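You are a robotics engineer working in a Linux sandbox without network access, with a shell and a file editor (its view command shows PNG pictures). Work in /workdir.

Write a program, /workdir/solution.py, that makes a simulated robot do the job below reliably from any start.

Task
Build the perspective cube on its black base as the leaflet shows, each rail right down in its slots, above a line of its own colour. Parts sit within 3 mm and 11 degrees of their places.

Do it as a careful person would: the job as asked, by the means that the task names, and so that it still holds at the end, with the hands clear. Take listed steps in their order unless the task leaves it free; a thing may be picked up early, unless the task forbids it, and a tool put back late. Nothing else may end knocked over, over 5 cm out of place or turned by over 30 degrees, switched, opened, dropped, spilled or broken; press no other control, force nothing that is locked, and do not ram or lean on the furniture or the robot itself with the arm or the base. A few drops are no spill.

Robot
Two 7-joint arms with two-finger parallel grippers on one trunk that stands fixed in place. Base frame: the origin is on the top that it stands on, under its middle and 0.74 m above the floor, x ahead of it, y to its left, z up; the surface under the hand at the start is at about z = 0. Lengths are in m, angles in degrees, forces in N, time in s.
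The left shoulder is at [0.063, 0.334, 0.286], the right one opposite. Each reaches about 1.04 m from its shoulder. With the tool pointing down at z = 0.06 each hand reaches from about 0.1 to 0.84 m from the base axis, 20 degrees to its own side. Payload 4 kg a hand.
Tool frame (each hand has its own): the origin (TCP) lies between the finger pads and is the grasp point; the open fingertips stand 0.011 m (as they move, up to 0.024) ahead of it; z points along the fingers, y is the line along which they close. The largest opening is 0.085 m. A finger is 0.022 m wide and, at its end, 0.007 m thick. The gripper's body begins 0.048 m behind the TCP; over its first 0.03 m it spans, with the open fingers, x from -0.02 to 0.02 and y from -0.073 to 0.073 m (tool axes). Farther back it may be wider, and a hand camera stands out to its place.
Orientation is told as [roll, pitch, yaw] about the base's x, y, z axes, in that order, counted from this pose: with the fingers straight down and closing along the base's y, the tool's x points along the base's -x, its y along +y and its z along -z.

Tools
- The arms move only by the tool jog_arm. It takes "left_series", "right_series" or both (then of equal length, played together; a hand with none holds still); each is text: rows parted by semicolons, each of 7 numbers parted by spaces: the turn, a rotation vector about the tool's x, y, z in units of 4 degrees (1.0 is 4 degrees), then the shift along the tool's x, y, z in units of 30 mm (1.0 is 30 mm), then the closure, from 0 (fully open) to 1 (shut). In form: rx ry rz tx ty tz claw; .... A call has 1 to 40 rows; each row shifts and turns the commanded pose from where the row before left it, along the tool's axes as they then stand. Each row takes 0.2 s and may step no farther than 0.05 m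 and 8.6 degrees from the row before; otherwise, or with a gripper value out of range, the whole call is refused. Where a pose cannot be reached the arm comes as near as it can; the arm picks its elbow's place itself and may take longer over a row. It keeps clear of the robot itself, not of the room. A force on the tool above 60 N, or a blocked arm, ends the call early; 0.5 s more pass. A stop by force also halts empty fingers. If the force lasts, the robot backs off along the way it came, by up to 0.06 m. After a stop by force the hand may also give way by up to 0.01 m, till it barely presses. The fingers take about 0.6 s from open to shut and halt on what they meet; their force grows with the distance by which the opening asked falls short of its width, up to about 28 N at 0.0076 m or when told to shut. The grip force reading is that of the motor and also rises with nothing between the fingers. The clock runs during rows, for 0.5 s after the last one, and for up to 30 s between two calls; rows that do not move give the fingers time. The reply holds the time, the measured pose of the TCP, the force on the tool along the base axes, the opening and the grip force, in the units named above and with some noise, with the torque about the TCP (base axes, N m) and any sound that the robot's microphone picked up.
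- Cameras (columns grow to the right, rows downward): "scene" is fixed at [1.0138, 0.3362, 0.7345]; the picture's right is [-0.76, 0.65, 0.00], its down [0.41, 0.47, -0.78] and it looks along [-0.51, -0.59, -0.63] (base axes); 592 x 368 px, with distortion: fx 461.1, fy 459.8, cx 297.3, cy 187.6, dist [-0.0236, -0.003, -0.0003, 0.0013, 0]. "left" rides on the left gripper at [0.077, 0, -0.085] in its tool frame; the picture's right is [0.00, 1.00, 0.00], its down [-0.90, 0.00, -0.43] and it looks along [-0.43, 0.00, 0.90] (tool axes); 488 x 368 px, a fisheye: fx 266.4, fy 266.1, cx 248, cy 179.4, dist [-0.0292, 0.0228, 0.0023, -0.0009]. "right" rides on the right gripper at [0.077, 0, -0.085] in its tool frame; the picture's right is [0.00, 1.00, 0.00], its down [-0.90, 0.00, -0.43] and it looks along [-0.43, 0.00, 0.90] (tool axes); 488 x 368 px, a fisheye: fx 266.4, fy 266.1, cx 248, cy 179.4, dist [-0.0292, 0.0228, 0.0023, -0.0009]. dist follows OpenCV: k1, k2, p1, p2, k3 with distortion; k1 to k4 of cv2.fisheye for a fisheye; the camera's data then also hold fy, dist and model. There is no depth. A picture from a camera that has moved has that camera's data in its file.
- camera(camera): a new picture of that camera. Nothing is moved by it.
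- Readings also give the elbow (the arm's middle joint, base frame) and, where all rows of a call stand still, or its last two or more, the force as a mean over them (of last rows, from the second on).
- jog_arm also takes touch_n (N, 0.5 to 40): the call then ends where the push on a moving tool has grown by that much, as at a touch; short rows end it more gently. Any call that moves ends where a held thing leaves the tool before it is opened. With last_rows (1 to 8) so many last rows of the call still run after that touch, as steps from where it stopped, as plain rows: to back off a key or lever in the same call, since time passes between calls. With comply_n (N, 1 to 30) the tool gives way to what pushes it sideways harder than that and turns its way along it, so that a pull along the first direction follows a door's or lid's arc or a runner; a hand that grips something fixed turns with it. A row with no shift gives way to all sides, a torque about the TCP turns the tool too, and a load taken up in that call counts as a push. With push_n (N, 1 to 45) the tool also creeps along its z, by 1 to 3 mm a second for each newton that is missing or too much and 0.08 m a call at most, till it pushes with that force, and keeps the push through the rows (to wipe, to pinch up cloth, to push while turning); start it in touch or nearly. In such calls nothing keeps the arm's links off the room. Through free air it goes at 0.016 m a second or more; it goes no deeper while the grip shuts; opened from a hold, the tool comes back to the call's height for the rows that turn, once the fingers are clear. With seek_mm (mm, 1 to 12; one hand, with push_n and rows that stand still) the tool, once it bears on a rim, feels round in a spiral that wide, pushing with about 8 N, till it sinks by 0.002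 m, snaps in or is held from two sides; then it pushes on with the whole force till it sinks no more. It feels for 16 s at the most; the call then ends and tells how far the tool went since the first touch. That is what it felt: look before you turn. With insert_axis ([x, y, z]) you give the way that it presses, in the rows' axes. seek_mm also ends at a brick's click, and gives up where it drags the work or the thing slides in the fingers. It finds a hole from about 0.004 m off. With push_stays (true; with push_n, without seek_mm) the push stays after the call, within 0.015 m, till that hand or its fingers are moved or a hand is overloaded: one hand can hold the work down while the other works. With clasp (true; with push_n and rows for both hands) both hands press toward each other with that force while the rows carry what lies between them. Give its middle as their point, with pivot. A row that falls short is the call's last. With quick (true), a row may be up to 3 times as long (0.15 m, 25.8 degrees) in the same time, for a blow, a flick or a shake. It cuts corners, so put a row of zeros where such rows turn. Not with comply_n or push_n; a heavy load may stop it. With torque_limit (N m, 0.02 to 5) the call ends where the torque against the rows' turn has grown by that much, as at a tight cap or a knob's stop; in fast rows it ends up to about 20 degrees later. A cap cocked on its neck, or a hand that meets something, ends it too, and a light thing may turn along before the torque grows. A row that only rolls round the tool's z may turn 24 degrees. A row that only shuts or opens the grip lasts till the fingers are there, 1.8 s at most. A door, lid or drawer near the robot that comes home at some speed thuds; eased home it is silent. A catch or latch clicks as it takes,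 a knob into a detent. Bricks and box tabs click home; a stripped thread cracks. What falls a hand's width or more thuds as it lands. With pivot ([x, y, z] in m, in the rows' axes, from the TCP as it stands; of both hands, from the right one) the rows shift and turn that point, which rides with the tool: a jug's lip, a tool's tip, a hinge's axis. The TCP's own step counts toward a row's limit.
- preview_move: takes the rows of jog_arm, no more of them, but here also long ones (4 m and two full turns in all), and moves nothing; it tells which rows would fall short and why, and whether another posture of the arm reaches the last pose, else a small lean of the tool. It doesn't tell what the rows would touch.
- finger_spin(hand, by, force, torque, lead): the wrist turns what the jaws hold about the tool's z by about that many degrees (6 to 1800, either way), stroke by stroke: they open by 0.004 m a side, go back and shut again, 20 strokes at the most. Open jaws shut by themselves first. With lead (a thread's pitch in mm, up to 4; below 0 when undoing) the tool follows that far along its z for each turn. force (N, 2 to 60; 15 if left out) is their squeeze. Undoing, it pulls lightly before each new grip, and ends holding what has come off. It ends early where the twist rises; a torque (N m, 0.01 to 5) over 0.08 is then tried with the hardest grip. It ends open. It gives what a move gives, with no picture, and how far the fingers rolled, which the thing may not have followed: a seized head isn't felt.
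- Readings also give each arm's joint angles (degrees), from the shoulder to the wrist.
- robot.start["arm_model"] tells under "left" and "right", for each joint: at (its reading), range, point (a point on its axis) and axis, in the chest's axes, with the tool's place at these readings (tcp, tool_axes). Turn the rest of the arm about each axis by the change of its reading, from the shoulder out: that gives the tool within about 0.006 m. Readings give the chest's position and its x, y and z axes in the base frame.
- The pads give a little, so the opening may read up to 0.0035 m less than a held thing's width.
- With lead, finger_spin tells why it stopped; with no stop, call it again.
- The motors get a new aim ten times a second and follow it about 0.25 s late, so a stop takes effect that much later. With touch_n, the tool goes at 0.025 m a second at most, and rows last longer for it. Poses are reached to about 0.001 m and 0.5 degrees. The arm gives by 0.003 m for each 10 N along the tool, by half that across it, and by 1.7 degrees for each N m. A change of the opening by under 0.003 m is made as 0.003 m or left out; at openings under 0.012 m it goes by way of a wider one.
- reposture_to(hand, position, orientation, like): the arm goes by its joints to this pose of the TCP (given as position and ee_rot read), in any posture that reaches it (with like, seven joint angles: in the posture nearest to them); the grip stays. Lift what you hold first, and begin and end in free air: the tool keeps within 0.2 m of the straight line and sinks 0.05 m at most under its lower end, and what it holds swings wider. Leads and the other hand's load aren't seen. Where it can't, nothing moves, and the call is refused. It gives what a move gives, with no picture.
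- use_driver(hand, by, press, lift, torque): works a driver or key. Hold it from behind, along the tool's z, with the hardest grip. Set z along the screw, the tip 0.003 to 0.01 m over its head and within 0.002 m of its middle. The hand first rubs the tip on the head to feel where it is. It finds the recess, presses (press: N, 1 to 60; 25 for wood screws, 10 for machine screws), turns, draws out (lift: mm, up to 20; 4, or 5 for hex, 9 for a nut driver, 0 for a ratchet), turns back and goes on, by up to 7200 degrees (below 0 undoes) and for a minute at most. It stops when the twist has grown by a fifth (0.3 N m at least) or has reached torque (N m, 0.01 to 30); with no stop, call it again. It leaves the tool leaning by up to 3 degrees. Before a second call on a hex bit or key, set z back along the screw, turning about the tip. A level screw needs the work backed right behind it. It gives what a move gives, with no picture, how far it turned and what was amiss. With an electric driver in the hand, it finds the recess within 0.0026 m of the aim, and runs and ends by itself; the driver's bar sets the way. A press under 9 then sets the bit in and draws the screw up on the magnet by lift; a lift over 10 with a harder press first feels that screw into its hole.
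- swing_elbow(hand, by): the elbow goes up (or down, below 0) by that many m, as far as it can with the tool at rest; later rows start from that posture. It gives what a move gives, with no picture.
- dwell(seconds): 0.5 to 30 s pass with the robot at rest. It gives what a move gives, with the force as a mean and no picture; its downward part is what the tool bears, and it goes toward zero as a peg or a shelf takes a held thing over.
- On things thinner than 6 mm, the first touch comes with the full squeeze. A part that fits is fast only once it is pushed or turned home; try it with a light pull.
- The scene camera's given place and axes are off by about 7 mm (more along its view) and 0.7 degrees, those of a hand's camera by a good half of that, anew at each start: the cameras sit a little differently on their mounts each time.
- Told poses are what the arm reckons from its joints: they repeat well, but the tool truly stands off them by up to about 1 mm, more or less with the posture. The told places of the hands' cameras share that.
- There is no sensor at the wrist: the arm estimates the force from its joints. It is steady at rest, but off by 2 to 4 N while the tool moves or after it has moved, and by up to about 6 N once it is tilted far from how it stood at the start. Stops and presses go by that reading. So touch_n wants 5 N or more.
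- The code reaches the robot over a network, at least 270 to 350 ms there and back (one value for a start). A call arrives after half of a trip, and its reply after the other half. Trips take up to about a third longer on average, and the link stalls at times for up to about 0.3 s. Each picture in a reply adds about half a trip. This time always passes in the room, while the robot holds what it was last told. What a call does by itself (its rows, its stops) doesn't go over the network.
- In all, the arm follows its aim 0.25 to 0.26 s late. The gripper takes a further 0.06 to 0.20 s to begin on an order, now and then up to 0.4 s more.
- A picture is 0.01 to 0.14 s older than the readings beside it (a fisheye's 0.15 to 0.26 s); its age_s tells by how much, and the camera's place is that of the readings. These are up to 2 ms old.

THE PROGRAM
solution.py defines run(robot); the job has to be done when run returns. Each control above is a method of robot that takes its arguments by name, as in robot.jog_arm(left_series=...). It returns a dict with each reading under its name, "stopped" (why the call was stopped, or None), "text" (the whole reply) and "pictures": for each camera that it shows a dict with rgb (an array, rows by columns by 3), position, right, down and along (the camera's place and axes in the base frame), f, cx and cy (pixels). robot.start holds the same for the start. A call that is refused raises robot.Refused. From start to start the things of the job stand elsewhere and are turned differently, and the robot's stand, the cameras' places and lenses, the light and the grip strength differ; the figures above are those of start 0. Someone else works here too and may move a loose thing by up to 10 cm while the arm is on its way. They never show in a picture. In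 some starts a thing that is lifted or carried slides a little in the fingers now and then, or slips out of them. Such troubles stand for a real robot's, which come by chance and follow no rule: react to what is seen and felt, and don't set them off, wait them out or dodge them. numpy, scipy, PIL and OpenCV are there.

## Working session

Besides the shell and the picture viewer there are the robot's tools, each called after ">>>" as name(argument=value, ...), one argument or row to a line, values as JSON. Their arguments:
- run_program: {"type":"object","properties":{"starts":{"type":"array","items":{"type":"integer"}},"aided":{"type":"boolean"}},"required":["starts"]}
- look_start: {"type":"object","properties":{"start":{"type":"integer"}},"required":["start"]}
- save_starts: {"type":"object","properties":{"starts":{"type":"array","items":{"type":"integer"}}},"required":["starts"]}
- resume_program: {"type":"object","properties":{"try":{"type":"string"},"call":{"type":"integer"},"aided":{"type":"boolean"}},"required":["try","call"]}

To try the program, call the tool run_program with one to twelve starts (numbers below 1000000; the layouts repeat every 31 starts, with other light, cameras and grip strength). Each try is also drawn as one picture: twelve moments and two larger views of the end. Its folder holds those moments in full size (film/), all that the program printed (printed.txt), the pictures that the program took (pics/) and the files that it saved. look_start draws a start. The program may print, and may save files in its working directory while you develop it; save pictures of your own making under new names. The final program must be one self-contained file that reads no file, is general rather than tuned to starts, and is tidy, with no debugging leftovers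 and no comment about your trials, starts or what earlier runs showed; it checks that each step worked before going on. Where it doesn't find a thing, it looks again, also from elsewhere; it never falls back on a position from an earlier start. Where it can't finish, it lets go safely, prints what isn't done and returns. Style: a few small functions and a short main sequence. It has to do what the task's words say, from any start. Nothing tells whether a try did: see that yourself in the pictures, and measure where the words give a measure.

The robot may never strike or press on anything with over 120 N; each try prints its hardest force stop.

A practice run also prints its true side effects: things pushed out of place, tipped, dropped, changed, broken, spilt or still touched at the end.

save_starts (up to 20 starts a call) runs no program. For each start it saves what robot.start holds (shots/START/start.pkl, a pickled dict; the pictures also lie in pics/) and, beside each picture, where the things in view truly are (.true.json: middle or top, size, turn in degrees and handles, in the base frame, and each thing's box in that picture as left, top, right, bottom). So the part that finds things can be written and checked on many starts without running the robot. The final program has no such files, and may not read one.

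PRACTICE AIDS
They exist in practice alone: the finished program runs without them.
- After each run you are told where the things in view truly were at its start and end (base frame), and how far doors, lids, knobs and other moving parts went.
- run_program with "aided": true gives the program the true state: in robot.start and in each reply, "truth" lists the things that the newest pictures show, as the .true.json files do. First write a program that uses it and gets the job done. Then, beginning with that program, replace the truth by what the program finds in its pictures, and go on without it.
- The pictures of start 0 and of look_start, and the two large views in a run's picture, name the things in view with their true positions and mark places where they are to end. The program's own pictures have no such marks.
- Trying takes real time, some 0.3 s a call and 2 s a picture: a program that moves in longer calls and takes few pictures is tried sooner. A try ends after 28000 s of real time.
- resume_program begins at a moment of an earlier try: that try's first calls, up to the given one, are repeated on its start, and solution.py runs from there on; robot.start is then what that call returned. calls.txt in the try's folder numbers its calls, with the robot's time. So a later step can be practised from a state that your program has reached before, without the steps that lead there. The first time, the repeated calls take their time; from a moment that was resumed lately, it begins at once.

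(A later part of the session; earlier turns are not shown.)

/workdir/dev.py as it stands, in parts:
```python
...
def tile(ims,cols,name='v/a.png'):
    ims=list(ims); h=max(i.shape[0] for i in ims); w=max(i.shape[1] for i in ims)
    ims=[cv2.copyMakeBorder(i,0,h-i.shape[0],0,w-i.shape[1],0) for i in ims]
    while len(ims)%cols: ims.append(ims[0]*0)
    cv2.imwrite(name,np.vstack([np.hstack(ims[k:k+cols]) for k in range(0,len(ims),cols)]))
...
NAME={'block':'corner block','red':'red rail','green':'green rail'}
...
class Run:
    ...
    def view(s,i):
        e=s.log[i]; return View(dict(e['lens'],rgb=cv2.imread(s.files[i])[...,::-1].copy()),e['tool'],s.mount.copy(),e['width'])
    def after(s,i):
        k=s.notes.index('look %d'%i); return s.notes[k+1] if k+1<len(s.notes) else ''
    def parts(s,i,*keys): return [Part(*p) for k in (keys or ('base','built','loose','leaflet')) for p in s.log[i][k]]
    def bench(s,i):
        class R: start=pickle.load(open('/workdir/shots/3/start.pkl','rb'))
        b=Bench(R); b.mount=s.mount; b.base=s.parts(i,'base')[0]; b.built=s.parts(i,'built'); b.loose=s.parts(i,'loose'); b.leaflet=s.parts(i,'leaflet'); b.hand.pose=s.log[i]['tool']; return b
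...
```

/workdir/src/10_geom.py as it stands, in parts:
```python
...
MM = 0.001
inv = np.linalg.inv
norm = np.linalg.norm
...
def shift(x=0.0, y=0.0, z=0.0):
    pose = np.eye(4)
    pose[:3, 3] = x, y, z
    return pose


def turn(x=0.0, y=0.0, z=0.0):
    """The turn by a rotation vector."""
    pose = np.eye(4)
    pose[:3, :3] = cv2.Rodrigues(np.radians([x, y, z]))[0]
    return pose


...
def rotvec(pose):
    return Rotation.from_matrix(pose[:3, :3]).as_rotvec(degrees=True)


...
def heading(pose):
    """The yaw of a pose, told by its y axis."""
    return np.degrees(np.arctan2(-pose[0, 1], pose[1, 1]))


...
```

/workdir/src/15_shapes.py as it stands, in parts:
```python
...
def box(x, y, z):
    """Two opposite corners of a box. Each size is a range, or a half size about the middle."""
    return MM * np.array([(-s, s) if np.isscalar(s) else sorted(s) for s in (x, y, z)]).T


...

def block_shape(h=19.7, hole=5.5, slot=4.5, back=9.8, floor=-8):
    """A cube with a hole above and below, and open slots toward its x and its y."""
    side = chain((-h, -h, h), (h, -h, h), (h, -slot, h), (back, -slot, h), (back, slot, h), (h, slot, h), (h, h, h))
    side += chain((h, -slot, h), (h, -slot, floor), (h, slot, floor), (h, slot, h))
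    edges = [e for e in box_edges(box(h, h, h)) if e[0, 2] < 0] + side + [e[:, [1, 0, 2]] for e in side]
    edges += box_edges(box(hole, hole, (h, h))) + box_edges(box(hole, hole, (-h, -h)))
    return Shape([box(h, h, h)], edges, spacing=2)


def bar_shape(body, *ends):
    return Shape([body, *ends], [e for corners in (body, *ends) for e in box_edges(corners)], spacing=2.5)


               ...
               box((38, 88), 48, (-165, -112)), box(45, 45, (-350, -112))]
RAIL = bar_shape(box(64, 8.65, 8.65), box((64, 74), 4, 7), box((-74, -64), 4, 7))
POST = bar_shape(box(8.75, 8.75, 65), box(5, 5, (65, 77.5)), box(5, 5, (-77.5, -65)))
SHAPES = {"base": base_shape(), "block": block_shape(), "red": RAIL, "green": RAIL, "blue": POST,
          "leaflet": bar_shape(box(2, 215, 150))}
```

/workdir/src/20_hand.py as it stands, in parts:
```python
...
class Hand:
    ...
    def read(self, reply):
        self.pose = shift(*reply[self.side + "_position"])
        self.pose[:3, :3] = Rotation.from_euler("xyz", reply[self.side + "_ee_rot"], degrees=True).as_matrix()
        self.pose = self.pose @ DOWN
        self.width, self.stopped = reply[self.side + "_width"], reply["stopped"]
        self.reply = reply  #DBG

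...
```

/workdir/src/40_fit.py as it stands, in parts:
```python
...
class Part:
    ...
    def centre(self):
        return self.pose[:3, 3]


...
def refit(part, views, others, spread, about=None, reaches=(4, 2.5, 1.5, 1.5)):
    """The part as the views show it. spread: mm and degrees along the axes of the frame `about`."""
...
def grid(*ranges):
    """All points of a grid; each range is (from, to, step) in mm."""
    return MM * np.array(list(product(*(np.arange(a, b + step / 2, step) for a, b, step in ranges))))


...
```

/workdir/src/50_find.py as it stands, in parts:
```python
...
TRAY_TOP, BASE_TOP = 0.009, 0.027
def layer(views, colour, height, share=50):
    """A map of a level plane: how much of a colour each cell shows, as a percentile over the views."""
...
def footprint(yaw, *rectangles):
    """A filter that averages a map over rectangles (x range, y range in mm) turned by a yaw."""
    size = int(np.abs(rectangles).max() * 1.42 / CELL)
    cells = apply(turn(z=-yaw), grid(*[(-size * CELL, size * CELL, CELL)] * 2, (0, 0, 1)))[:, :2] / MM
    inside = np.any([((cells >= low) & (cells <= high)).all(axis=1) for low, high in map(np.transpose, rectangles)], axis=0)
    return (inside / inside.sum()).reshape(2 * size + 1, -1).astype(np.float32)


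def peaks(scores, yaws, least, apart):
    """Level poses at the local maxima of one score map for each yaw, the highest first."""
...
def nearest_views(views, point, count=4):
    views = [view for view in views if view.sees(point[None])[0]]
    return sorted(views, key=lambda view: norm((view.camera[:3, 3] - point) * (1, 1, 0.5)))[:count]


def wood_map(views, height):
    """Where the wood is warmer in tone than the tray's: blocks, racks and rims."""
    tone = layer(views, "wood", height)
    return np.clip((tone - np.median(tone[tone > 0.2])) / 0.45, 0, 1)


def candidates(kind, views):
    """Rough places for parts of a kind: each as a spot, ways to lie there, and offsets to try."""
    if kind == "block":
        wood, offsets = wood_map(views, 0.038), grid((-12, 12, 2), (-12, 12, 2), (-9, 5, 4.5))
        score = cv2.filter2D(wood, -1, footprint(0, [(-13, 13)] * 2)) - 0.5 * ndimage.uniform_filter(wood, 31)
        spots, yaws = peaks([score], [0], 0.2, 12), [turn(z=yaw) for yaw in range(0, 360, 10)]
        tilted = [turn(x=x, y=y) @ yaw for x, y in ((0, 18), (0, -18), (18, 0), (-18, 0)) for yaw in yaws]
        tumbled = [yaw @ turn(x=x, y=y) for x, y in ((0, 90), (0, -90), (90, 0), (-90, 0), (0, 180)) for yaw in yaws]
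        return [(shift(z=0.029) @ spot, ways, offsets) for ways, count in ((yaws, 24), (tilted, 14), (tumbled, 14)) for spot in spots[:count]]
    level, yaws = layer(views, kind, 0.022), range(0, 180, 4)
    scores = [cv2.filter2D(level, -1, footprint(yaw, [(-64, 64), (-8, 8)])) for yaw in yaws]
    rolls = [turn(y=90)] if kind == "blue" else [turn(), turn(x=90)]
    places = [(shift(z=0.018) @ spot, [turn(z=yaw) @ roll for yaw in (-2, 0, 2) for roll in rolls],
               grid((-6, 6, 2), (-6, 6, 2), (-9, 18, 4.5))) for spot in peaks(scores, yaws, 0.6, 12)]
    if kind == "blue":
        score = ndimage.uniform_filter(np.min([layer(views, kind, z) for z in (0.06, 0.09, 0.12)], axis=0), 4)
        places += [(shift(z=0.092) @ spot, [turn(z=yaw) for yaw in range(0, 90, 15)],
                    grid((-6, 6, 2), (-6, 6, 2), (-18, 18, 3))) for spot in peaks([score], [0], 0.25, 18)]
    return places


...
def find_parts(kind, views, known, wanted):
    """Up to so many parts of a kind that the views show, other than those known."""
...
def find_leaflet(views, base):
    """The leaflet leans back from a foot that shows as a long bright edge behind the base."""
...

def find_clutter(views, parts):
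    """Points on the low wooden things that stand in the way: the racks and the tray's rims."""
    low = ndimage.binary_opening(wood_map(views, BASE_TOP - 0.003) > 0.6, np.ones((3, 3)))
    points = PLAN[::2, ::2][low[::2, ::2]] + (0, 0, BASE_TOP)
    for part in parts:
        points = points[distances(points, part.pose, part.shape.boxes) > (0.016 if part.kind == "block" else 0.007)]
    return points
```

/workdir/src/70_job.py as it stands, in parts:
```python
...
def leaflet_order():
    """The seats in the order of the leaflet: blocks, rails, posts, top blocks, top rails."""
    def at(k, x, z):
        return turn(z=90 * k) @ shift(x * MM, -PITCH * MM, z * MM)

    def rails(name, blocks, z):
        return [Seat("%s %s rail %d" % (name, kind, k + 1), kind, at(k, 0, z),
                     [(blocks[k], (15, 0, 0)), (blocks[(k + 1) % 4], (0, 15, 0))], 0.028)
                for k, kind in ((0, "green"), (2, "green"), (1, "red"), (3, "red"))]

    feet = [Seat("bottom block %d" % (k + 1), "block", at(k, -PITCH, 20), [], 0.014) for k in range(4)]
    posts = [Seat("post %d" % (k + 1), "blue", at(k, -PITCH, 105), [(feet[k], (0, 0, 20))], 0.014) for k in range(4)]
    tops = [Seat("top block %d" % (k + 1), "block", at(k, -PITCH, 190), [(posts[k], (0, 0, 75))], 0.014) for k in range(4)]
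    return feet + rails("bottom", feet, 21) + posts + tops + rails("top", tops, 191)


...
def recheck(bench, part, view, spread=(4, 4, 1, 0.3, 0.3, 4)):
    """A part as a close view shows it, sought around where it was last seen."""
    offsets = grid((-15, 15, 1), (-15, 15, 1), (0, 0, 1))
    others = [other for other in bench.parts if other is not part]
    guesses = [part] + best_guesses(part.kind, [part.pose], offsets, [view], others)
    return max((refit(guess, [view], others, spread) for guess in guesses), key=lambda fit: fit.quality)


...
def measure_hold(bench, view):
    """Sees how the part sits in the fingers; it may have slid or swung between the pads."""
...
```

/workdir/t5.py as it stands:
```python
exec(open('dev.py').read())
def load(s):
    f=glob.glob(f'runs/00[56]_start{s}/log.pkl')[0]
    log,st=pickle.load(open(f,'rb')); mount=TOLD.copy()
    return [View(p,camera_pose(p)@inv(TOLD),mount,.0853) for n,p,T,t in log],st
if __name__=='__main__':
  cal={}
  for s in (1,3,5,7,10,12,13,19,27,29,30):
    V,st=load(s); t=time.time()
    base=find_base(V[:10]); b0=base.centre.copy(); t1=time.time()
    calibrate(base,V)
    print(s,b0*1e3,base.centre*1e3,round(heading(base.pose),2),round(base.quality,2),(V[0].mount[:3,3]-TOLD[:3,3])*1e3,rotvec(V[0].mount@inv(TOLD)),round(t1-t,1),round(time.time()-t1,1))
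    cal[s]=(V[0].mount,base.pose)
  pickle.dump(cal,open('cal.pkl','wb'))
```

View /workdir/v/a.png

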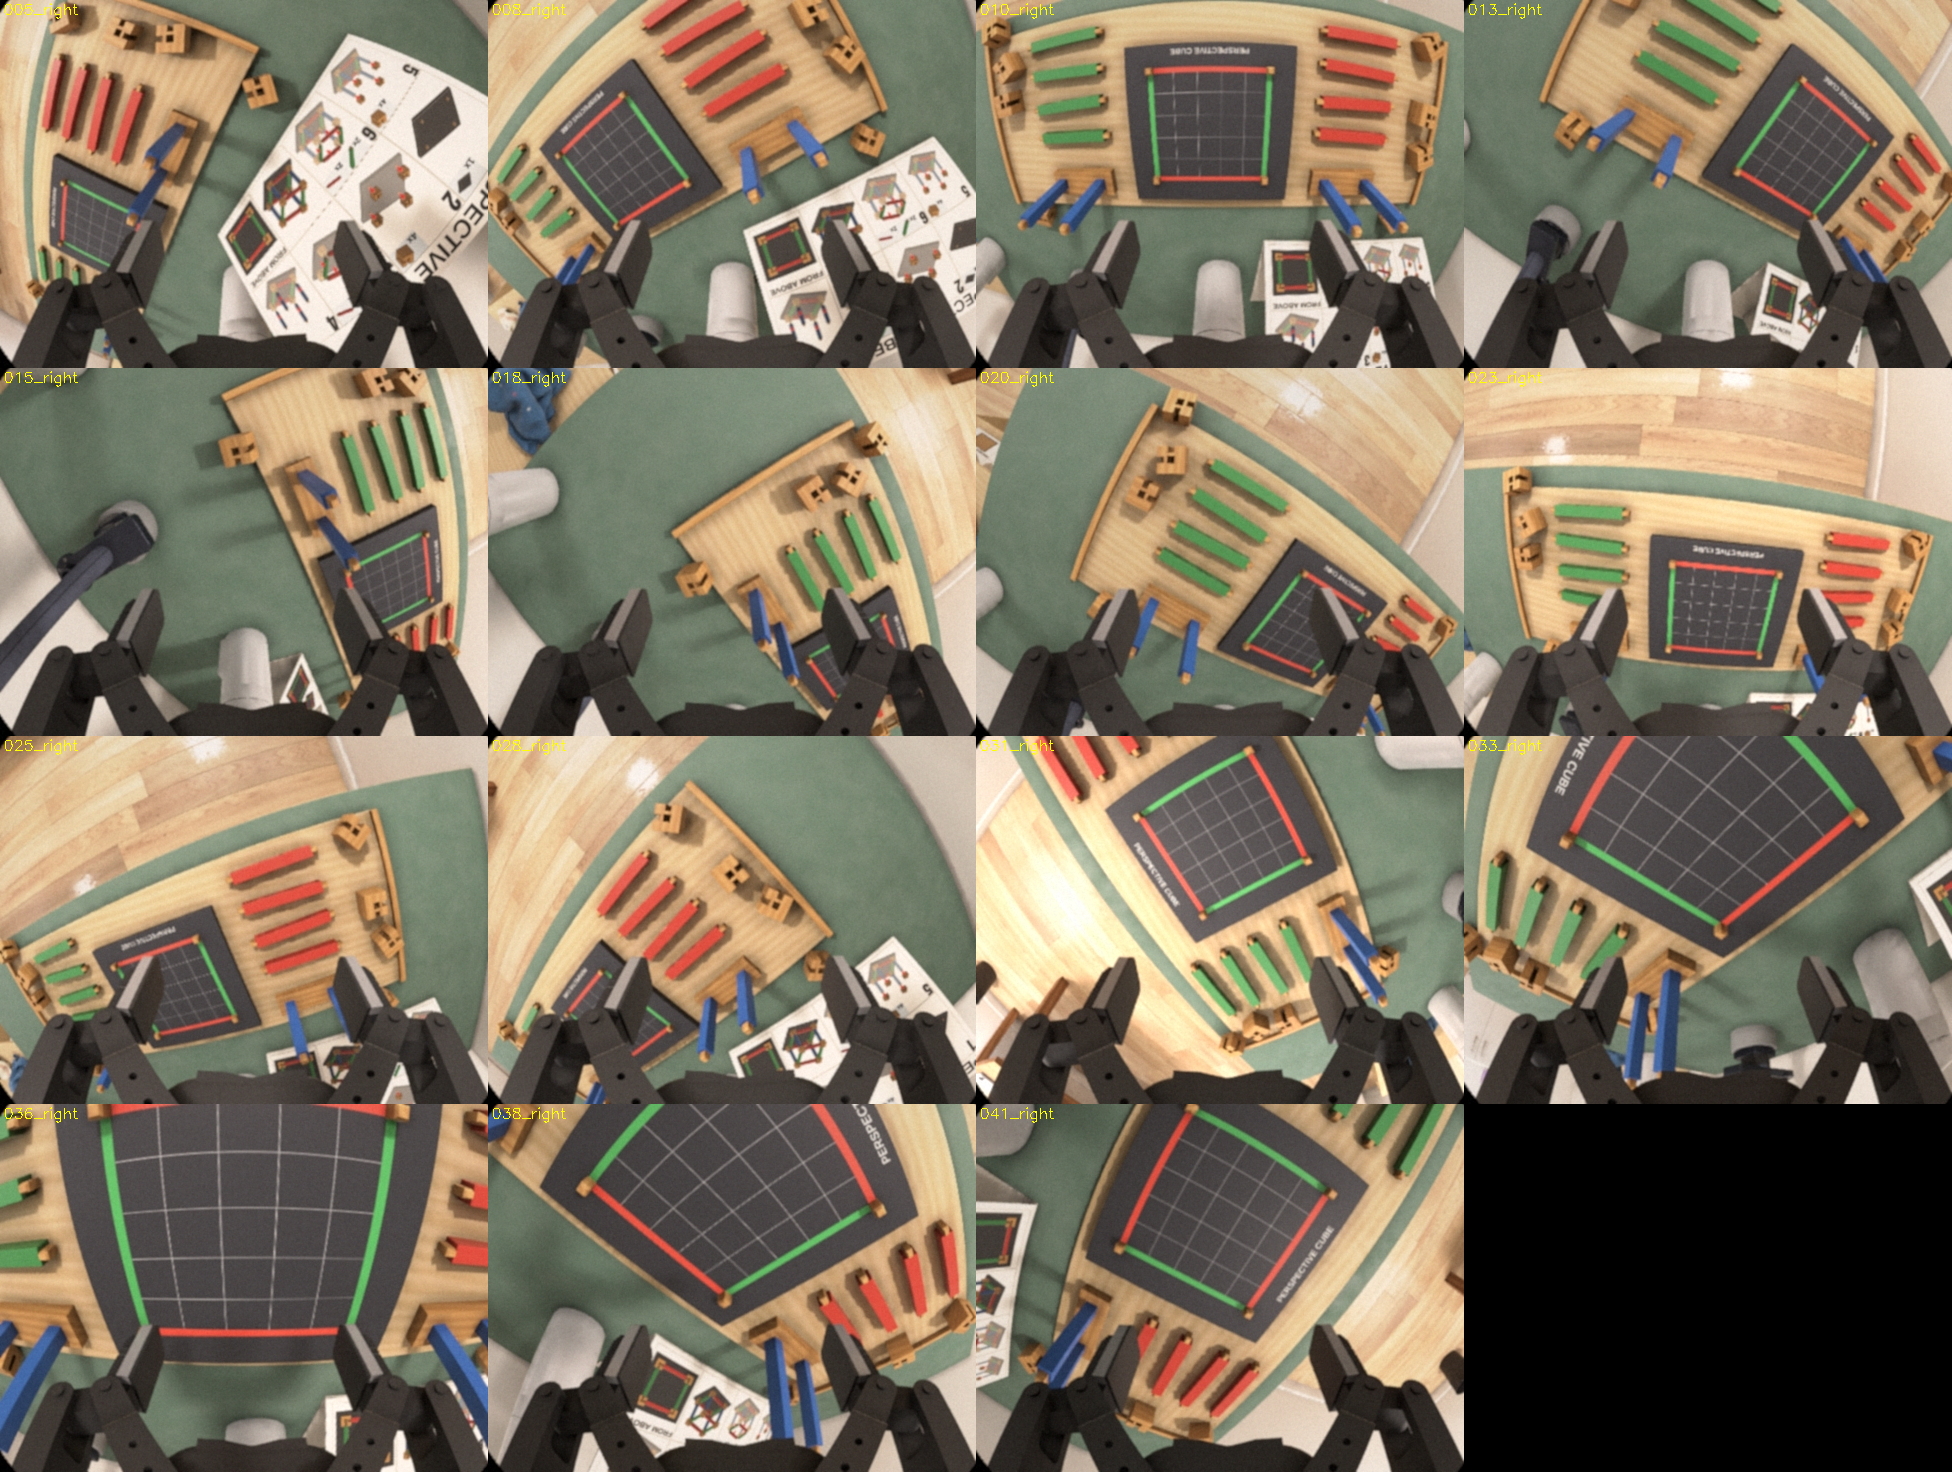

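```bash
cd /workdir && cat > t12.py <<'EOF'
exec(open('dev.py').read())
R=Run('009')
def truthpart(i,p):
    ts=[t for t in R.log[i]['truth'] if t['name']==NAME.get(p.kind)]
    return min(ts,key=lambda t:norm(p.centre-t['centre'])) if ts else None
idx={k:[i for i in range(len(R.log)) if R.after(i).startswith(k)] for k in ('pick','hold','placed')}
seats=leaflet_order()
for hb,hr,hp in ((19.7,8.65,8.75),(20,9,9),(20.2,9.2,9.2)):
    SHAPES['block']=block_shape(h=hb)
    SHAPES['red']=SHAPES['green']=bar_shape(box(64,hr,hr),box((64,74),4,7),box((-74,-64),4,7))
    SHAPES['blue']=bar_shape(box(hp,hp,65),box(5,5,(65,77.5)),box(5,5,(-77.5,-65)))
    res={}
    for n,i in enumerate(idx['placed']):
        if i+1>=len(R.log): break
        b=R.bench(i); part=R.parts(i+1,'built')[-1]; v=R.view(i)
        s=recheck(b,part,v,(2,2,2,1,1,3)); t=truthpart(i,s)
        e=(s.centre-(t['centre'] if t else np.r_[s.centre[:2],.132]))/MM
        res.setdefault(('placed',part.kind if part.kind!='green' else 'red'),[]).append(np.r_[e@v.tool[:3,:3],s.quality])
    for n,i in enumerate(idx['hold']):
        b=R.bench(i); k,ih=R.log[i]['held']; b.held=Part(k,np.eye(4)); b.in_hand=ih; v=R.view(i)
        measure_hold(b,v); t=truthpart(i,b.held)
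        e=(b.held.centre-t['centre'])/MM if t else np.zeros(3)
        res.setdefault(('hold',k if k!='green' else 'red'),[]).append(np.r_[e@v.tool[:3,:3],rotvec(b.in_hand@inv(ih))[1]])
    print(hb,hr,hp)
    for k,x in res.items(): print('  ',k,np.mean(x,0),np.std(x,0))
EOF
OMP_NUM_THREADS=1 python3 t12.py
```

```text
19.7 8.65 8.75
   ('placed', 'block') [ 0.93 -0.38 -1.96  0.75] [0.4  0.34 0.52 0.03]
   ('placed', 'red') [ 2.85 -0.36 -5.05  0.74] [0.93 0.2  0.81 0.03]
   ('placed', 'blue') [-0.04 -0.   -2.45  0.81] [0.01 0.01 0.52 0.02]
   ('hold', 'block') [ 0.72 -0.47 -0.5   0.94] [0.29 0.26 0.19 0.39]
   ('hold', 'red') [ 0.11 -0.67 -1.75  0.96] [0.23 0.37 0.72 0.82]
   ('hold', 'blue') [0.   0.   0.   0.74] [0.   0.   0.   0.27]
20 9 9
   ('placed', 'block') [-0.11 -0.36  0.35  0.76] [0.39 0.34 0.47 0.03]
   ('placed', 'red') [ 0.86 -0.33 -1.09  0.82] [0.93 0.2  0.75 0.04]
   ('placed', 'blue') [ 0.    0.   -0.04  0.81] [0.01 0.   0.39 0.01]
   ('hold', 'block') [-0.4  -0.44  1.08  0.92] [0.26 0.25 0.22 0.4 ]
   ('hold', 'red') [-0.1  -0.63  0.87 -0.47] [0.23 0.37 0.49 0.58]
   ('hold', 'blue') [0.   0.   0.   1.03] [0.  0.  0.  0.3]
20.2 9.2 9.2
   ('placed', 'block') [-0.81 -0.34  1.9   0.76] [0.4  0.35 0.45 0.03]
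   ('placed', 'red') [-0.56 -0.3   0.99  0.79] [0.69 0.2  0.42 0.06]
   ('placed', 'blue') [0.03 0.01 1.3  0.78] [0.02 0.01 0.54 0.01]
   ('hold', 'block') [-1.16 -0.42  2.16  0.91] [0.26 0.25 0.24 0.42]
   ('hold', 'red') [-0.18 -0.6   2.87 -0.34] [0.29 0.35 1.47 1.65]
   ('hold', 'blue') [0.   0.   0.   1.61] [0.   0.   0.   0.62]
```

```bash
cd /workdir && sed -i 's/def block_shape(h=19.7/def block_shape(h=19.9/; s/box(64, 8.65, 8.65)/box(64, 9, 9)/; s/box(8.75, 8.75, 65)/box(9, 9, 65)/' src/15_shapes.py && sed -i 's/feet, 21)/feet, 20)/; s/tops, 191)/tops, 190)/' src/70_job.py && cat > t13.py <<'EOF'
exec(open('t5.py').read().split("if __name__")[0])
cal=pickle.load(open('cal.pkl','rb'))
ims=[]
for s in (3,7,12,27):
    V,st=load(s); V[0].mount[:]=cal[s][0]; V=V[:10]
    for share in (50,20):
        tone=layer(V,'wood',0.024,share); m=np.clip((tone-np.median(tone[tone>0.2]))/0.45,0,1)
        low=ndimage.binary_opening(m>0.6,np.ones((3,3)))
        red=layer(V,'red',0.024)
        im=np.dstack([m*160,np.where(low,255,m*160),np.maximum(red*255,m*160)]).astype(np.uint8)
        ims.append(cv2.resize(im[30:,20:380],None,fx=2,fy=2,interpolation=cv2.INTER_NEAREST))
tile(ims,2)
EOF
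OMP_NUM_THREADS=1 python3 t13.py
```

```text
(no output)
```

View /workdir/v/a.png

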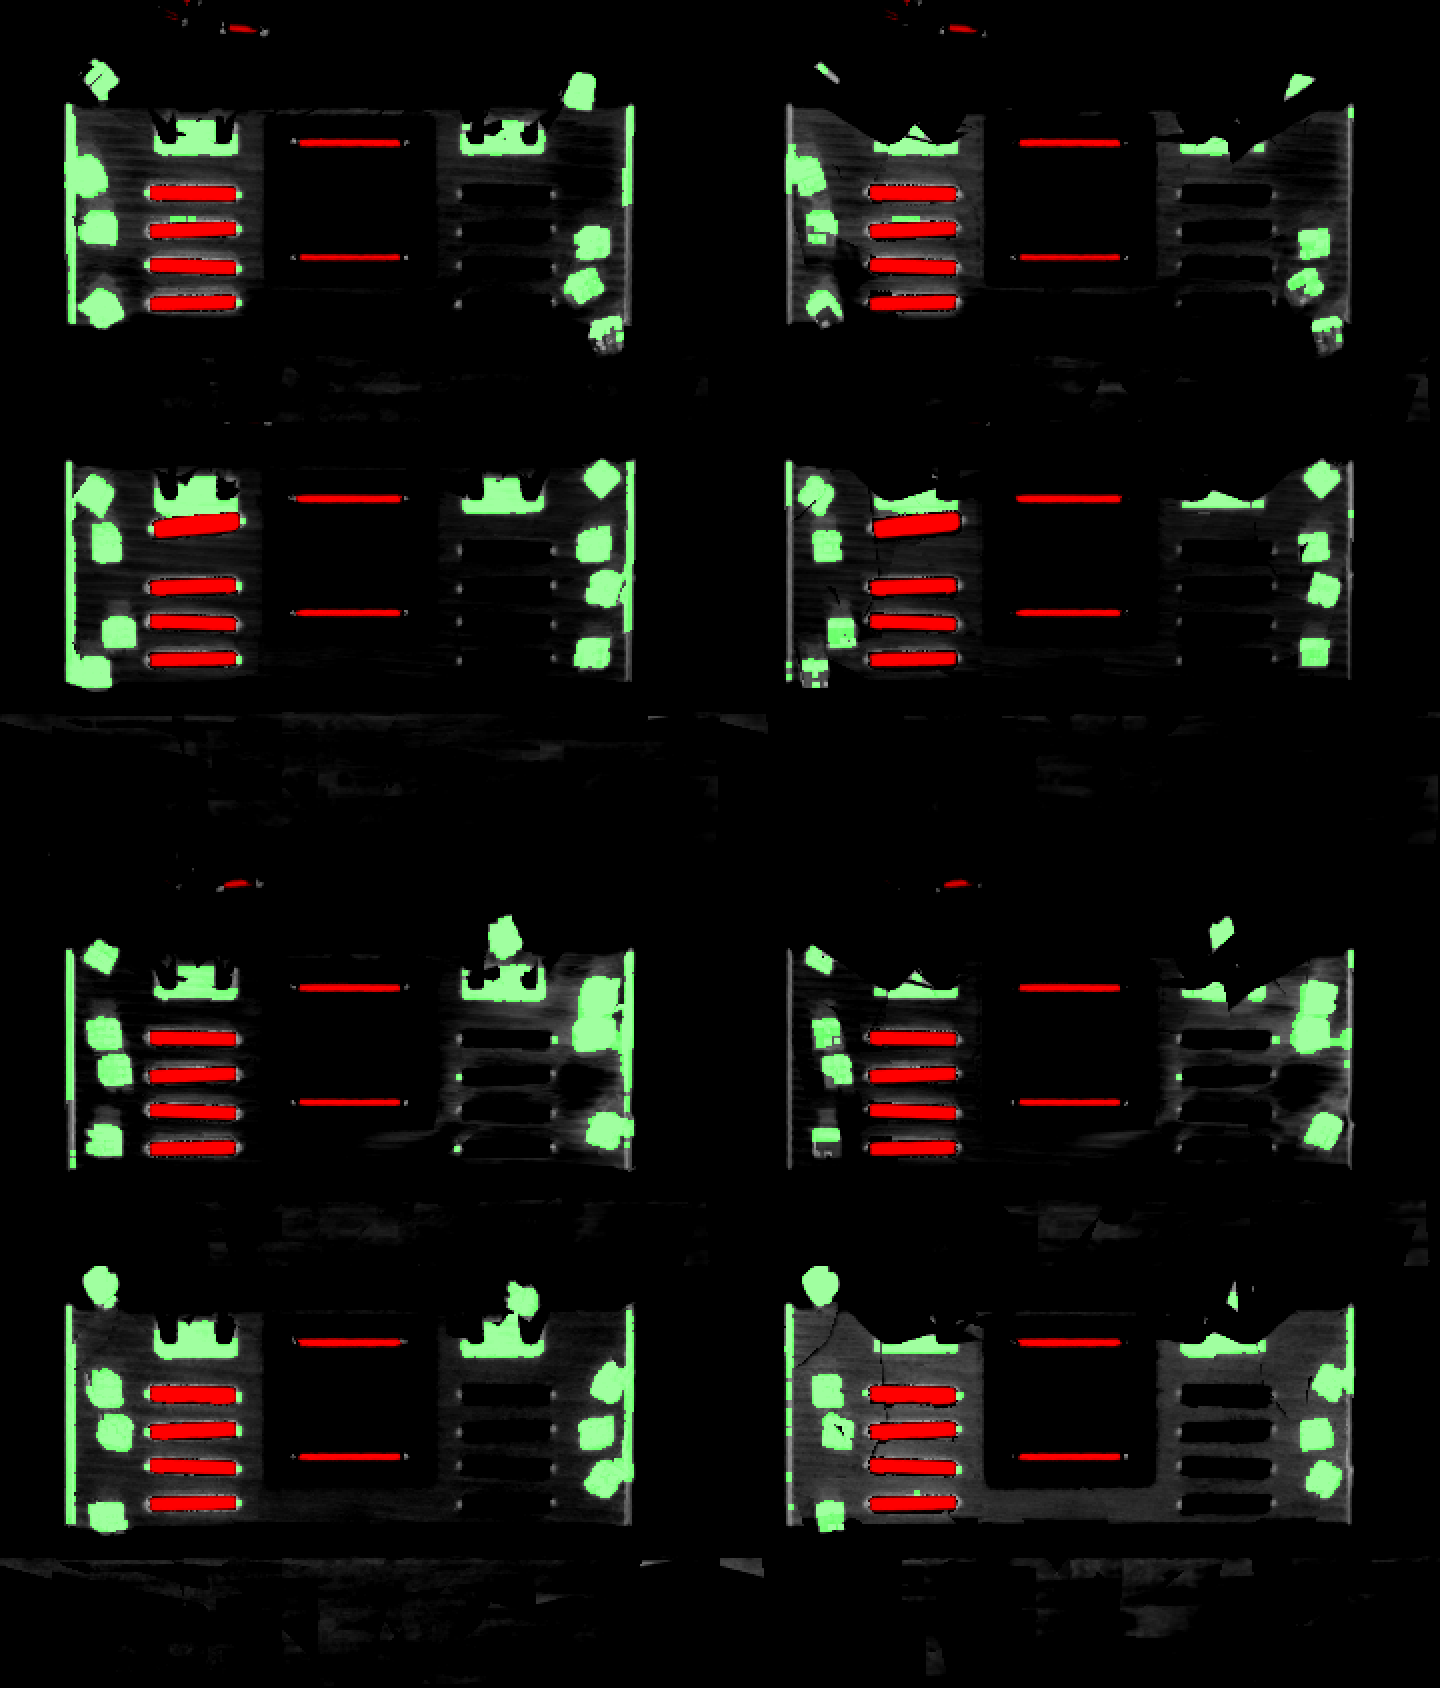

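```bash
cd /workdir && cat > t14.py <<'EOF'
exec(open('t5.py').read().split("if __name__")[0])
cal=pickle.load(open('cal.pkl','rb'))
from scipy.optimize import minimize
def fitbox(V,c,half,others):
    # alternate size scan
    best=None
    def q(h,c):
        SHAPES['x']=bar_shape(box(h[0],h[1],(-h[2],0)))
        p=refit(Part('x',shift(*c)),V,others,(3,3,3,.05,.05,1))
        return p
    h=list(half)
    for it in range(2):
        for k in (0,1,2):
            ps=[]
            for d in (-3,-2,-1,0,1,2,3):
                hh=list(h); hh[k]+=d; ps.append((q(hh,c),hh))
            p,h=max(ps,key=lambda a:a[0].quality); c=p.centre
    return p,h
for s in (3,12,27):
    V,st=load(s); V[0].mount[:]=cal[s][0]; b=cal[s][1][:3,3]
    posts=[Part('blue',shift(b[0]-.095,b[1]+y,.092)) for y in (-.27,-.19,.19,.27)]
    for y in (-.23,.23):
        c=np.array([b[0]-.095,b[1]+y,.027]); p,h=fitbox(nearest_views(V,c,5),c,(24,63,18),posts); print(s,'rack',(p.centre-b*(1,1,0))/MM,h,p.quality)
    for y in (-.42,.42):
        c=np.array([b[0]+.02,b[1]+y,.02]); p,h=fitbox(nearest_views(V,c,5),c,(160,6,12),[]); print(s,'rim',(p.centre-b*(1,1,0))/MM,h,p.quality)
EOF
OMP_NUM_THREADS=1 python3 t14.py
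cat > t15.py <<'EOF'
import json,numpy as np,glob
for s in range(31):
    T={}
    for f in glob.glob(f'shots/{s}/pics/*.true.json'):
        for t in json.load(open(f))['things']: T[tuple(t['centre'])]=t
    T=list(T.values()); R=[t for t in T if 'rail' in t['name']]; B=[t for t in T if 'block' in t['name']]
    odd=[(t['name'][:3],t['centre'],t['yaw'],t['tilt']) for t in R if t['tilt']>1 or abs(abs(t['yaw'])-90)>4 or abs(t['centre'][2]-.018)>.001]
    print(s,len(R),len(B),'x',max(t['centre'][0] for t in R),odd,[t['tilt'] for t in B if t['tilt']>2], 'max block x',max(t['centre'][0] for t in B))
EOF
python3 t15.py
```

```text
3 rack [ -94.98 -230.13   26.2 ] [22, 62, 17] 0.7165297515119836
3 rack [-94.51 230.22  26.31] [22, 62, 17] 0.6151620054870988
3 rim [  26.27 -424.08   20.61] [163, 6, 11] 0.7507706352528201
3 rim [ 12.38 424.54  19.54] [162, 6, 11] 0.7455444972001702
12 rack [ -95.01 -230.05   26.26] [22, 62, 17] 0.7194288182000121
12 rack [-94.94 230.26  26.09] [22, 62, 17] 0.6758326788468785
12 rim [  27.58 -423.95   20.59] [162, 6, 10] 0.8022580488583843
12 rim [ 27.5  424.14  19.31] [163, 6, 10] 0.6933126743488551
27 rack [ -94.95 -230.06   26.38] [22, 62, 17] 0.6282279687022818
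27 rack [-94.69 229.93  26.41] [22, 62, 17] 0.6597069301643372
27 rim [  26.63 -424.09   21.02] [164, 6, 11] 0.7910396724588663
27 rim [ 26.39 424.23  18.86] [164, 6, 11] 0.6654200596131686
0 8 8 x 0.545 [] [] max block x 0.535
1 8 8 x 0.495 [] [21] max block x 0.53
2 8 8 x 0.545 [] [] max block x 0.535
3 8 8 x 0.545 [] [17, 17] max block x 0.592
4 8 8 x 0.495 [] [] max block x 0.525
5 8 8 x 0.545 [] [] max block x 0.575
6 8 8 x 0.545 [] [] max block x 0.577
7 8 8 x 0.445 [('red', [0.242, -0.547, 0.018], 96.0, 0)] [] max block x 0.468
8 8 8 x 0.545 [] [17] max block x 0.535
9 8 8 x 0.545 [] [] max block x 0.575
10 8 8 x 0.445 [] [18] max block x 0.435
11 8 8 x 0.495 [] [] max block x 0.503
12 8 8 x 0.545 [] [15] max block x 0.535
13 8 8 x 0.545 [] [] max block x 0.575
14 8 8 x 0.545 [('red', [0.359, -0.552, 0.018], -79.0, 0)] [] max block x 0.575
15 8 8 x 0.445 [] [] max block x 0.435
16 8 8 x 0.445 [] [] max block x 0.472
17 8 8 x 0.445 [] [] max block x 0.478
18 8 8 x 0.495 [] [19] max block x 0.497
19 8 8 x 0.545 [] [14, 21] max block x 0.596
20 8 8 x 0.545 [] [15] max block x 0.574
21 8 8 x 0.445 [] [] max block x 0.472
22 8 8 x 0.495 [] [] max block x 0.485
23 8 8 x 0.545 [] [18] max block x 0.578
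24 8 8 x 0.445 [] [] max block x 0.468
25 8 8 x 0.445 [] [] max block x 0.468
26 8 8 x 0.545 [] [15, 18, 15] max block x 0.591
27 8 8 x 0.445 [] [11] max block x 0.467
28 8 8 x 0.545 [] [] max block x 0.572
29 8 8 x 0.545 [] [14, 17, 15] max block x 0.59
30 8 8 x 0.545 [] [14, 24] max block x 0.537
```

```bash
cd /workdir && python3 - <<'EOF'
import re
p='src/15_shapes.py'; s=open(p).read()
s=s.replace('''          "leaflet": bar_shape(box(2, 215, 150))}''','''          "rack": bar_shape(box(22.5, 62.5, 8.5)), "leaflet": bar_shape(box(2, 215, 150))}''')
open(p,'w').write(s)
p='src/50_find.py'; s=open(p).read()
s=s[:s.index('\n\ndef find_clutter')]
s=s.replace('''    level, yaws = layer(views, kind, 0.022), range(0, 180, 4)
''','''    yaws = range(0, 180, 4)
    if kind == "rack":
        wood = wood_map(views, BASE_TOP)
        scores = [cv2.filter2D(wood, -1, footprint(yaw, [(-22, 22), (-62, 62)])) for yaw in yaws]
        return [(shift(z=0.018) @ spot, [turn(z=yaw) for yaw in range(-12, 13, 3)], grid((-16, 16, 2), (-16, 16, 2), (0, 0, 1)))
                for spot in peaks(scores, yaws, 0.4, 30)]
    level = layer(views, kind, 0.022)
''')
open(p,'w').write(s)
EOF
cat > t16.py <<'EOF'
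exec(open('t5.py').read().split("if __name__")[0])
cal=pickle.load(open('cal.pkl','rb'))
for s in map(int,sys.argv[1:]):
    V,st=load(s); V[0].mount[:]=cal[s][0]; V=V[:10]
    base=Part('base',cal[s][1]); known=[base]
    known+=find_parts('blue',V,known,4); t=time.time()
    r=find_parts('rack',V,known,2); L=find_leaflet(V,base)[0]
    print(s,base.centre/MM,[(np.round((p.centre-base.centre)/MM),round(heading(p.pose)),round(p.quality,2)) for p in r],'%.1fs'%(time.time()-t),'leaflet',np.round((L.centre-base.centre)/MM),round(heading(L.pose)))
EOF
(OMP_NUM_THREADS=1 python3 t16.py 1 3 5 7 10 12 > v/o1.txt &  OMP_NUM_THREADS=1 python3 t16.py 13 19 27 29 30 > v/o2.txt; wait); cat v/o1.txt v/o2.txt
```

```text
1 [ 339.74 -266.75   26.98] [(array([ -95., -230.,   -9.]), 0, np.float64(0.74)), (array([-95., 230.,  -9.]), 180, np.float64(0.7))] 2.8s leaflet [-315. -356.  102.] -3
3 [ 389.53 -316.88   26.98] [(array([ -95., -230.,   -8.]), 0, np.float64(0.7)), (array([-94., 230.,  -9.]), 0, np.float64(0.57))] 3.5s leaflet [-326. -312.  102.] -3
5 [ 389.53 -316.55   27.03] [(array([ -94., -230.,   -8.]), 180, np.float64(0.67)), (array([-95., 230.,  -9.]), 0, np.float64(0.63))] 2.6s leaflet [-298. -337.  102.] 6
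7 [ 290.51 -316.7    26.95] [(array([ -95., -230.,   -8.]), 0, np.float64(0.71)), (array([-95., 230., -10.]), 0, np.float64(0.68))] 2.8s leaflet [-275. -306.  102.] -3
10 [ 290.64 -317.08   26.93] [(array([ -95., -231.,   -9.]), 0, np.float64(0.69))] 3.1s leaflet [-257. -312.  102.] -3
12 [ 390.8  -317.01   26.94] [(array([ -95., -230.,   -9.]), 0, np.float64(0.68))] 3.2s leaflet [-285. -318.  102.] 6
13 [ 389.8  -316.79   26.95] [(array([ -94., -230.,   -8.]), 0, np.float64(0.69)), (array([-95., 230.,  -9.]), 0, np.float64(0.62))] 2.8s leaflet [-305. -331.  102.] 0
19 [ 390.39 -317.1    27.01] [(array([ -94., -230.,   -8.]), 0, np.float64(0.62)), (array([-95., 230.,  -9.]), 0, np.float64(0.65))] 3.2s leaflet [-321. -343.  102.] 0
27 [ 290.1  -316.9    26.95] [(array([ -95., -230.,   -9.]), -1, np.float64(0.66)), (array([ 86., 394., -12.]), 90, np.float64(0.48))] 3.2s leaflet [-319. -306.  102.] 6
29 [ 390.3  -315.81   27.01] [(array([ -94., -230.,   -7.]), 0, np.float64(0.61)), (array([-96., 230.,  -9.]), 0, np.float64(0.57))] 3.5s leaflet [-320. -303.  102.] -6
30 [ 389.55 -316.99   26.94] [(array([ -95., -230.,   -9.]), 0, np.float64(0.65)), (array([-95., 230.,  -9.]), 0, np.float64(0.62))] 3.3s leaflet [-316. -318.  102.] 6
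```

```bash
cd /workdir && python3 - <<'EOF'
p='src/50_find.py'; s=open(p).read()
a=s.index('    yaws = range(0, 180, 4)\n    if kind == "rack"'); b=s.index('    scores = [cv2.filter2D(level')
s=s[:a]+'    level, yaws = layer(views, kind, 0.022), range(0, 180, 4)\n'+s[b:]
s+='''

def find_racks(posts):
    """Each rack holds two posts upright, 0.08 m apart."""
    pairs = [(a.centre, b.centre) for a, b in combinations(posts, 2) if abs(norm(a.centre - b.centre) - 0.08) < 0.005]
    return [Part("rack", shift(*(a + b)[:2] / 2, 0.018) @ turn(z=np.degrees(np.arctan2(a[0] - b[0], b[1] - a[1])))) for a, b in pairs]
'''
open(p,'w').write(s)
EOF
grep -n "^jog" runs/009_start3/notes.txt | sed -n 20,45p | cut -c1-220; sed -n 1,12p runs/009_start3/calls.txt | cut -c1-200
```

```text
60:jog 18 {'touch_n': 8} off [ 0.1   0.38 -0.46] [0.02 0.12 0.07] w 53.3 F [1.4, 0.0, 1.1] J [-64  35   5 117  -6  29  27] None
61:jog 3 {} off [ 0.13 -0.29  0.8 ] [0.  0.1 0. ] w 40.0 F [1.6, -0.4, 0.3] J [-64  35   5 117  -6  28  27] None
62:jog 6 {} off [ 0.36  0.06 -0.4 ] [ 0. -0. -0.] w 40.0 F [0.0, 0.2, -2.1] J [-63  31   6 115  -6  34  26] None
63:jog 23 {} off [-0.35 -0.61 -0.31] [ 0.   -0.09  0.21] w 40.0 F [1.6, 0.7, -0.9] J [-31  13 -15 140   7  27  10] None
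67:jog 6 {} off [ 0.04 -0.01 -0.06] [0.06 0.25 0.08] w 40.0 F [-0.7, -0.6, 0.3] J [-27  19 -13 138  10  25   5] None
68:jog 8 {'touch_n': 12} off [ 0.68  0.09 -3.97] [-0.15  0.25 -0.01] w 40.0 F [0.3, 0.7, 0.1] J [-24  22 -10 139  12  20   3] stopped in row 8 (right hand): the force on the tool changed by as much as was asked; the comm
70:jog 3 {} off [-0.5   0.4   0.01] [-0. -0. -0.] w 66.1 F [-0.5, 0.6, -0.1] J [-24  22 -10 139  12  20   3] None
71:jog 6 {} off [ 0.3  0.  -0.3] [ 0.2 -0.2 -0. ] w 66.1 F [1.3, -0.6, -0.9] J [-30  11 -16 133   5  37  10] None
76:jog 20 {} off [-0.55  0.38 -1.18] [-0.1  -0.4   0.03] w 53.3 F [-0.3, 1.7, 1.4] J [-61  43 -28  86  23  56 112] None
79:jog 4 {} off [ 0.51 -0.03 -0.05] [-0.09  0.26  0.06] w 53.3 F [0.1, 1.7, -0.5] J [-61  44 -28  86  23  56 112] None
80:jog 18 {'touch_n': 8} off [ 0.28 -0.03  0.35] [ 0.31 -0.14  0.06] w 53.3 F [-0.9, -1.2, 0.1] J [-59  48 -26  89  26  49 110] None
81:jog 3 {} off [-0.09  0.1  -0.4 ] [-0.1  0.   0. ] w 40.0 F [-0.9, -0.8, 0.0] J [-59  48 -26  89  26  49 110] None
82:jog 6 {} off [-0.4   0.03  0.2 ] [ 0.1 -0.  -0. ] w 40.0 F [0.4, 0.3, -1.3] J [-60  45 -27  88  24  53 111] None
83:jog 18 {} off [-0.95 -0.29  0.3 ] [-0.18  0.21 -0.09] w 40.0 F [1.4, -1.0, 0.0] J [-14  28  -5 113   4  39   7] None
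87:jog 6 {} off [ 0.43 -0.51 -0.6 ] [-0.13  0.37  0.22] w 40.0 F [0.7, -0.8, -0.1] J [-13  33  -4 108   4  40   6] None
88:jog 8 {'touch_n': 12} off [ 0.94  0.27 -4.51] [-0.04  0.06 -0.38] w 40.0 F [1.6, 0.4, 1.7] J [-13  35  -4 108   4  38   7] stopped in row 8 (right hand): the force on the tool changed by as much as was asked; the comm
90:jog 3 {} off [-1.2   0.09  0.22] [ 0.3 -0.4  0. ] w 66.1 F [0.4, 0.3, 0.0] J [-13  35  -5 108   4  39   7] None
91:jog 6 {} off [0.3  0.   0.09] [-0. -0. -0.] w 66.1 F [-1.3, -0.3, -2.1] J [-14  28  -5 104   3  49   8] None
96:jog 19 {} off [2.88 0.48 2.78] [-0.5  0.2  0.6] w 53.3 F [-0.9, -0.1, 0.4] J [ 41  43  -5  80   5  57 -43] None
99:jog 3 {} off [-0.32 -0.35 -0.4 ] [ 0.19  0.26 -0.27] w 53.3 F [-0.1, 0.2, 0.4] J [ 41  43  -5  81   4  56 -42] None
100:jog 18 {'touch_n': 8} off [-0.5   0.15  0.4 ] [-0.11 -0.14  0.23] w 53.3 F [-0.7, 0.1, 0.0] J [ 41  48  -5  83   4  49 -43] None
101:jog 3 {} off [ 0.2  -0.09 -0.4 ] [-0. -0.  0.] w 40.0 F [-0.1, 0.0, 0.0] J [ 41  48  -5  83   4  49 -43] None
102:jog 6 {} off [-0.28 -0.32  0.2 ] [-0.   0.1  0. ] w 40.0 F [-0.3, 0.8, -0.7] J [ 41  45  -5  82   4  53 -43] None
103:jog 21 {} off [ 0.34 -1.32  0.28] [-0.18 -0.12 -0.4 ] w 40.0 F [-1.0, -0.2, 0.3] J [ 30  32  20 106 -15  45 -92] None
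107:jog 6 {} off [ 0.55 -0.07 -0.45] [0.12 0.49 0.2 ] w 40.0 F [-0.7, -0.2, 0.4] J [ 27  33  19 109 -16  41 -89] None
108:jog 8 {'touch_n': 12} off [ 0.34 -0.37 -3.55] [ 0.03 -0.11  0.3 ] w 40.0 F [0.0, -1.7, 6.4] J [ 25  35  18 109 -17  38 -87] None
1 4.2 s jog_arm
2 6.1 s jog_arm
3 10.5 s jog_arm
4 10.8 s camera
5 13.4 s jog_arm
6 13.7 s camera
7 16.2 s jog_arm
8 16.5 s camera
9 19.1 s jog_arm
10 19.4 s camera
11 21.9 s jog_arm
12 22.2 s camera
```

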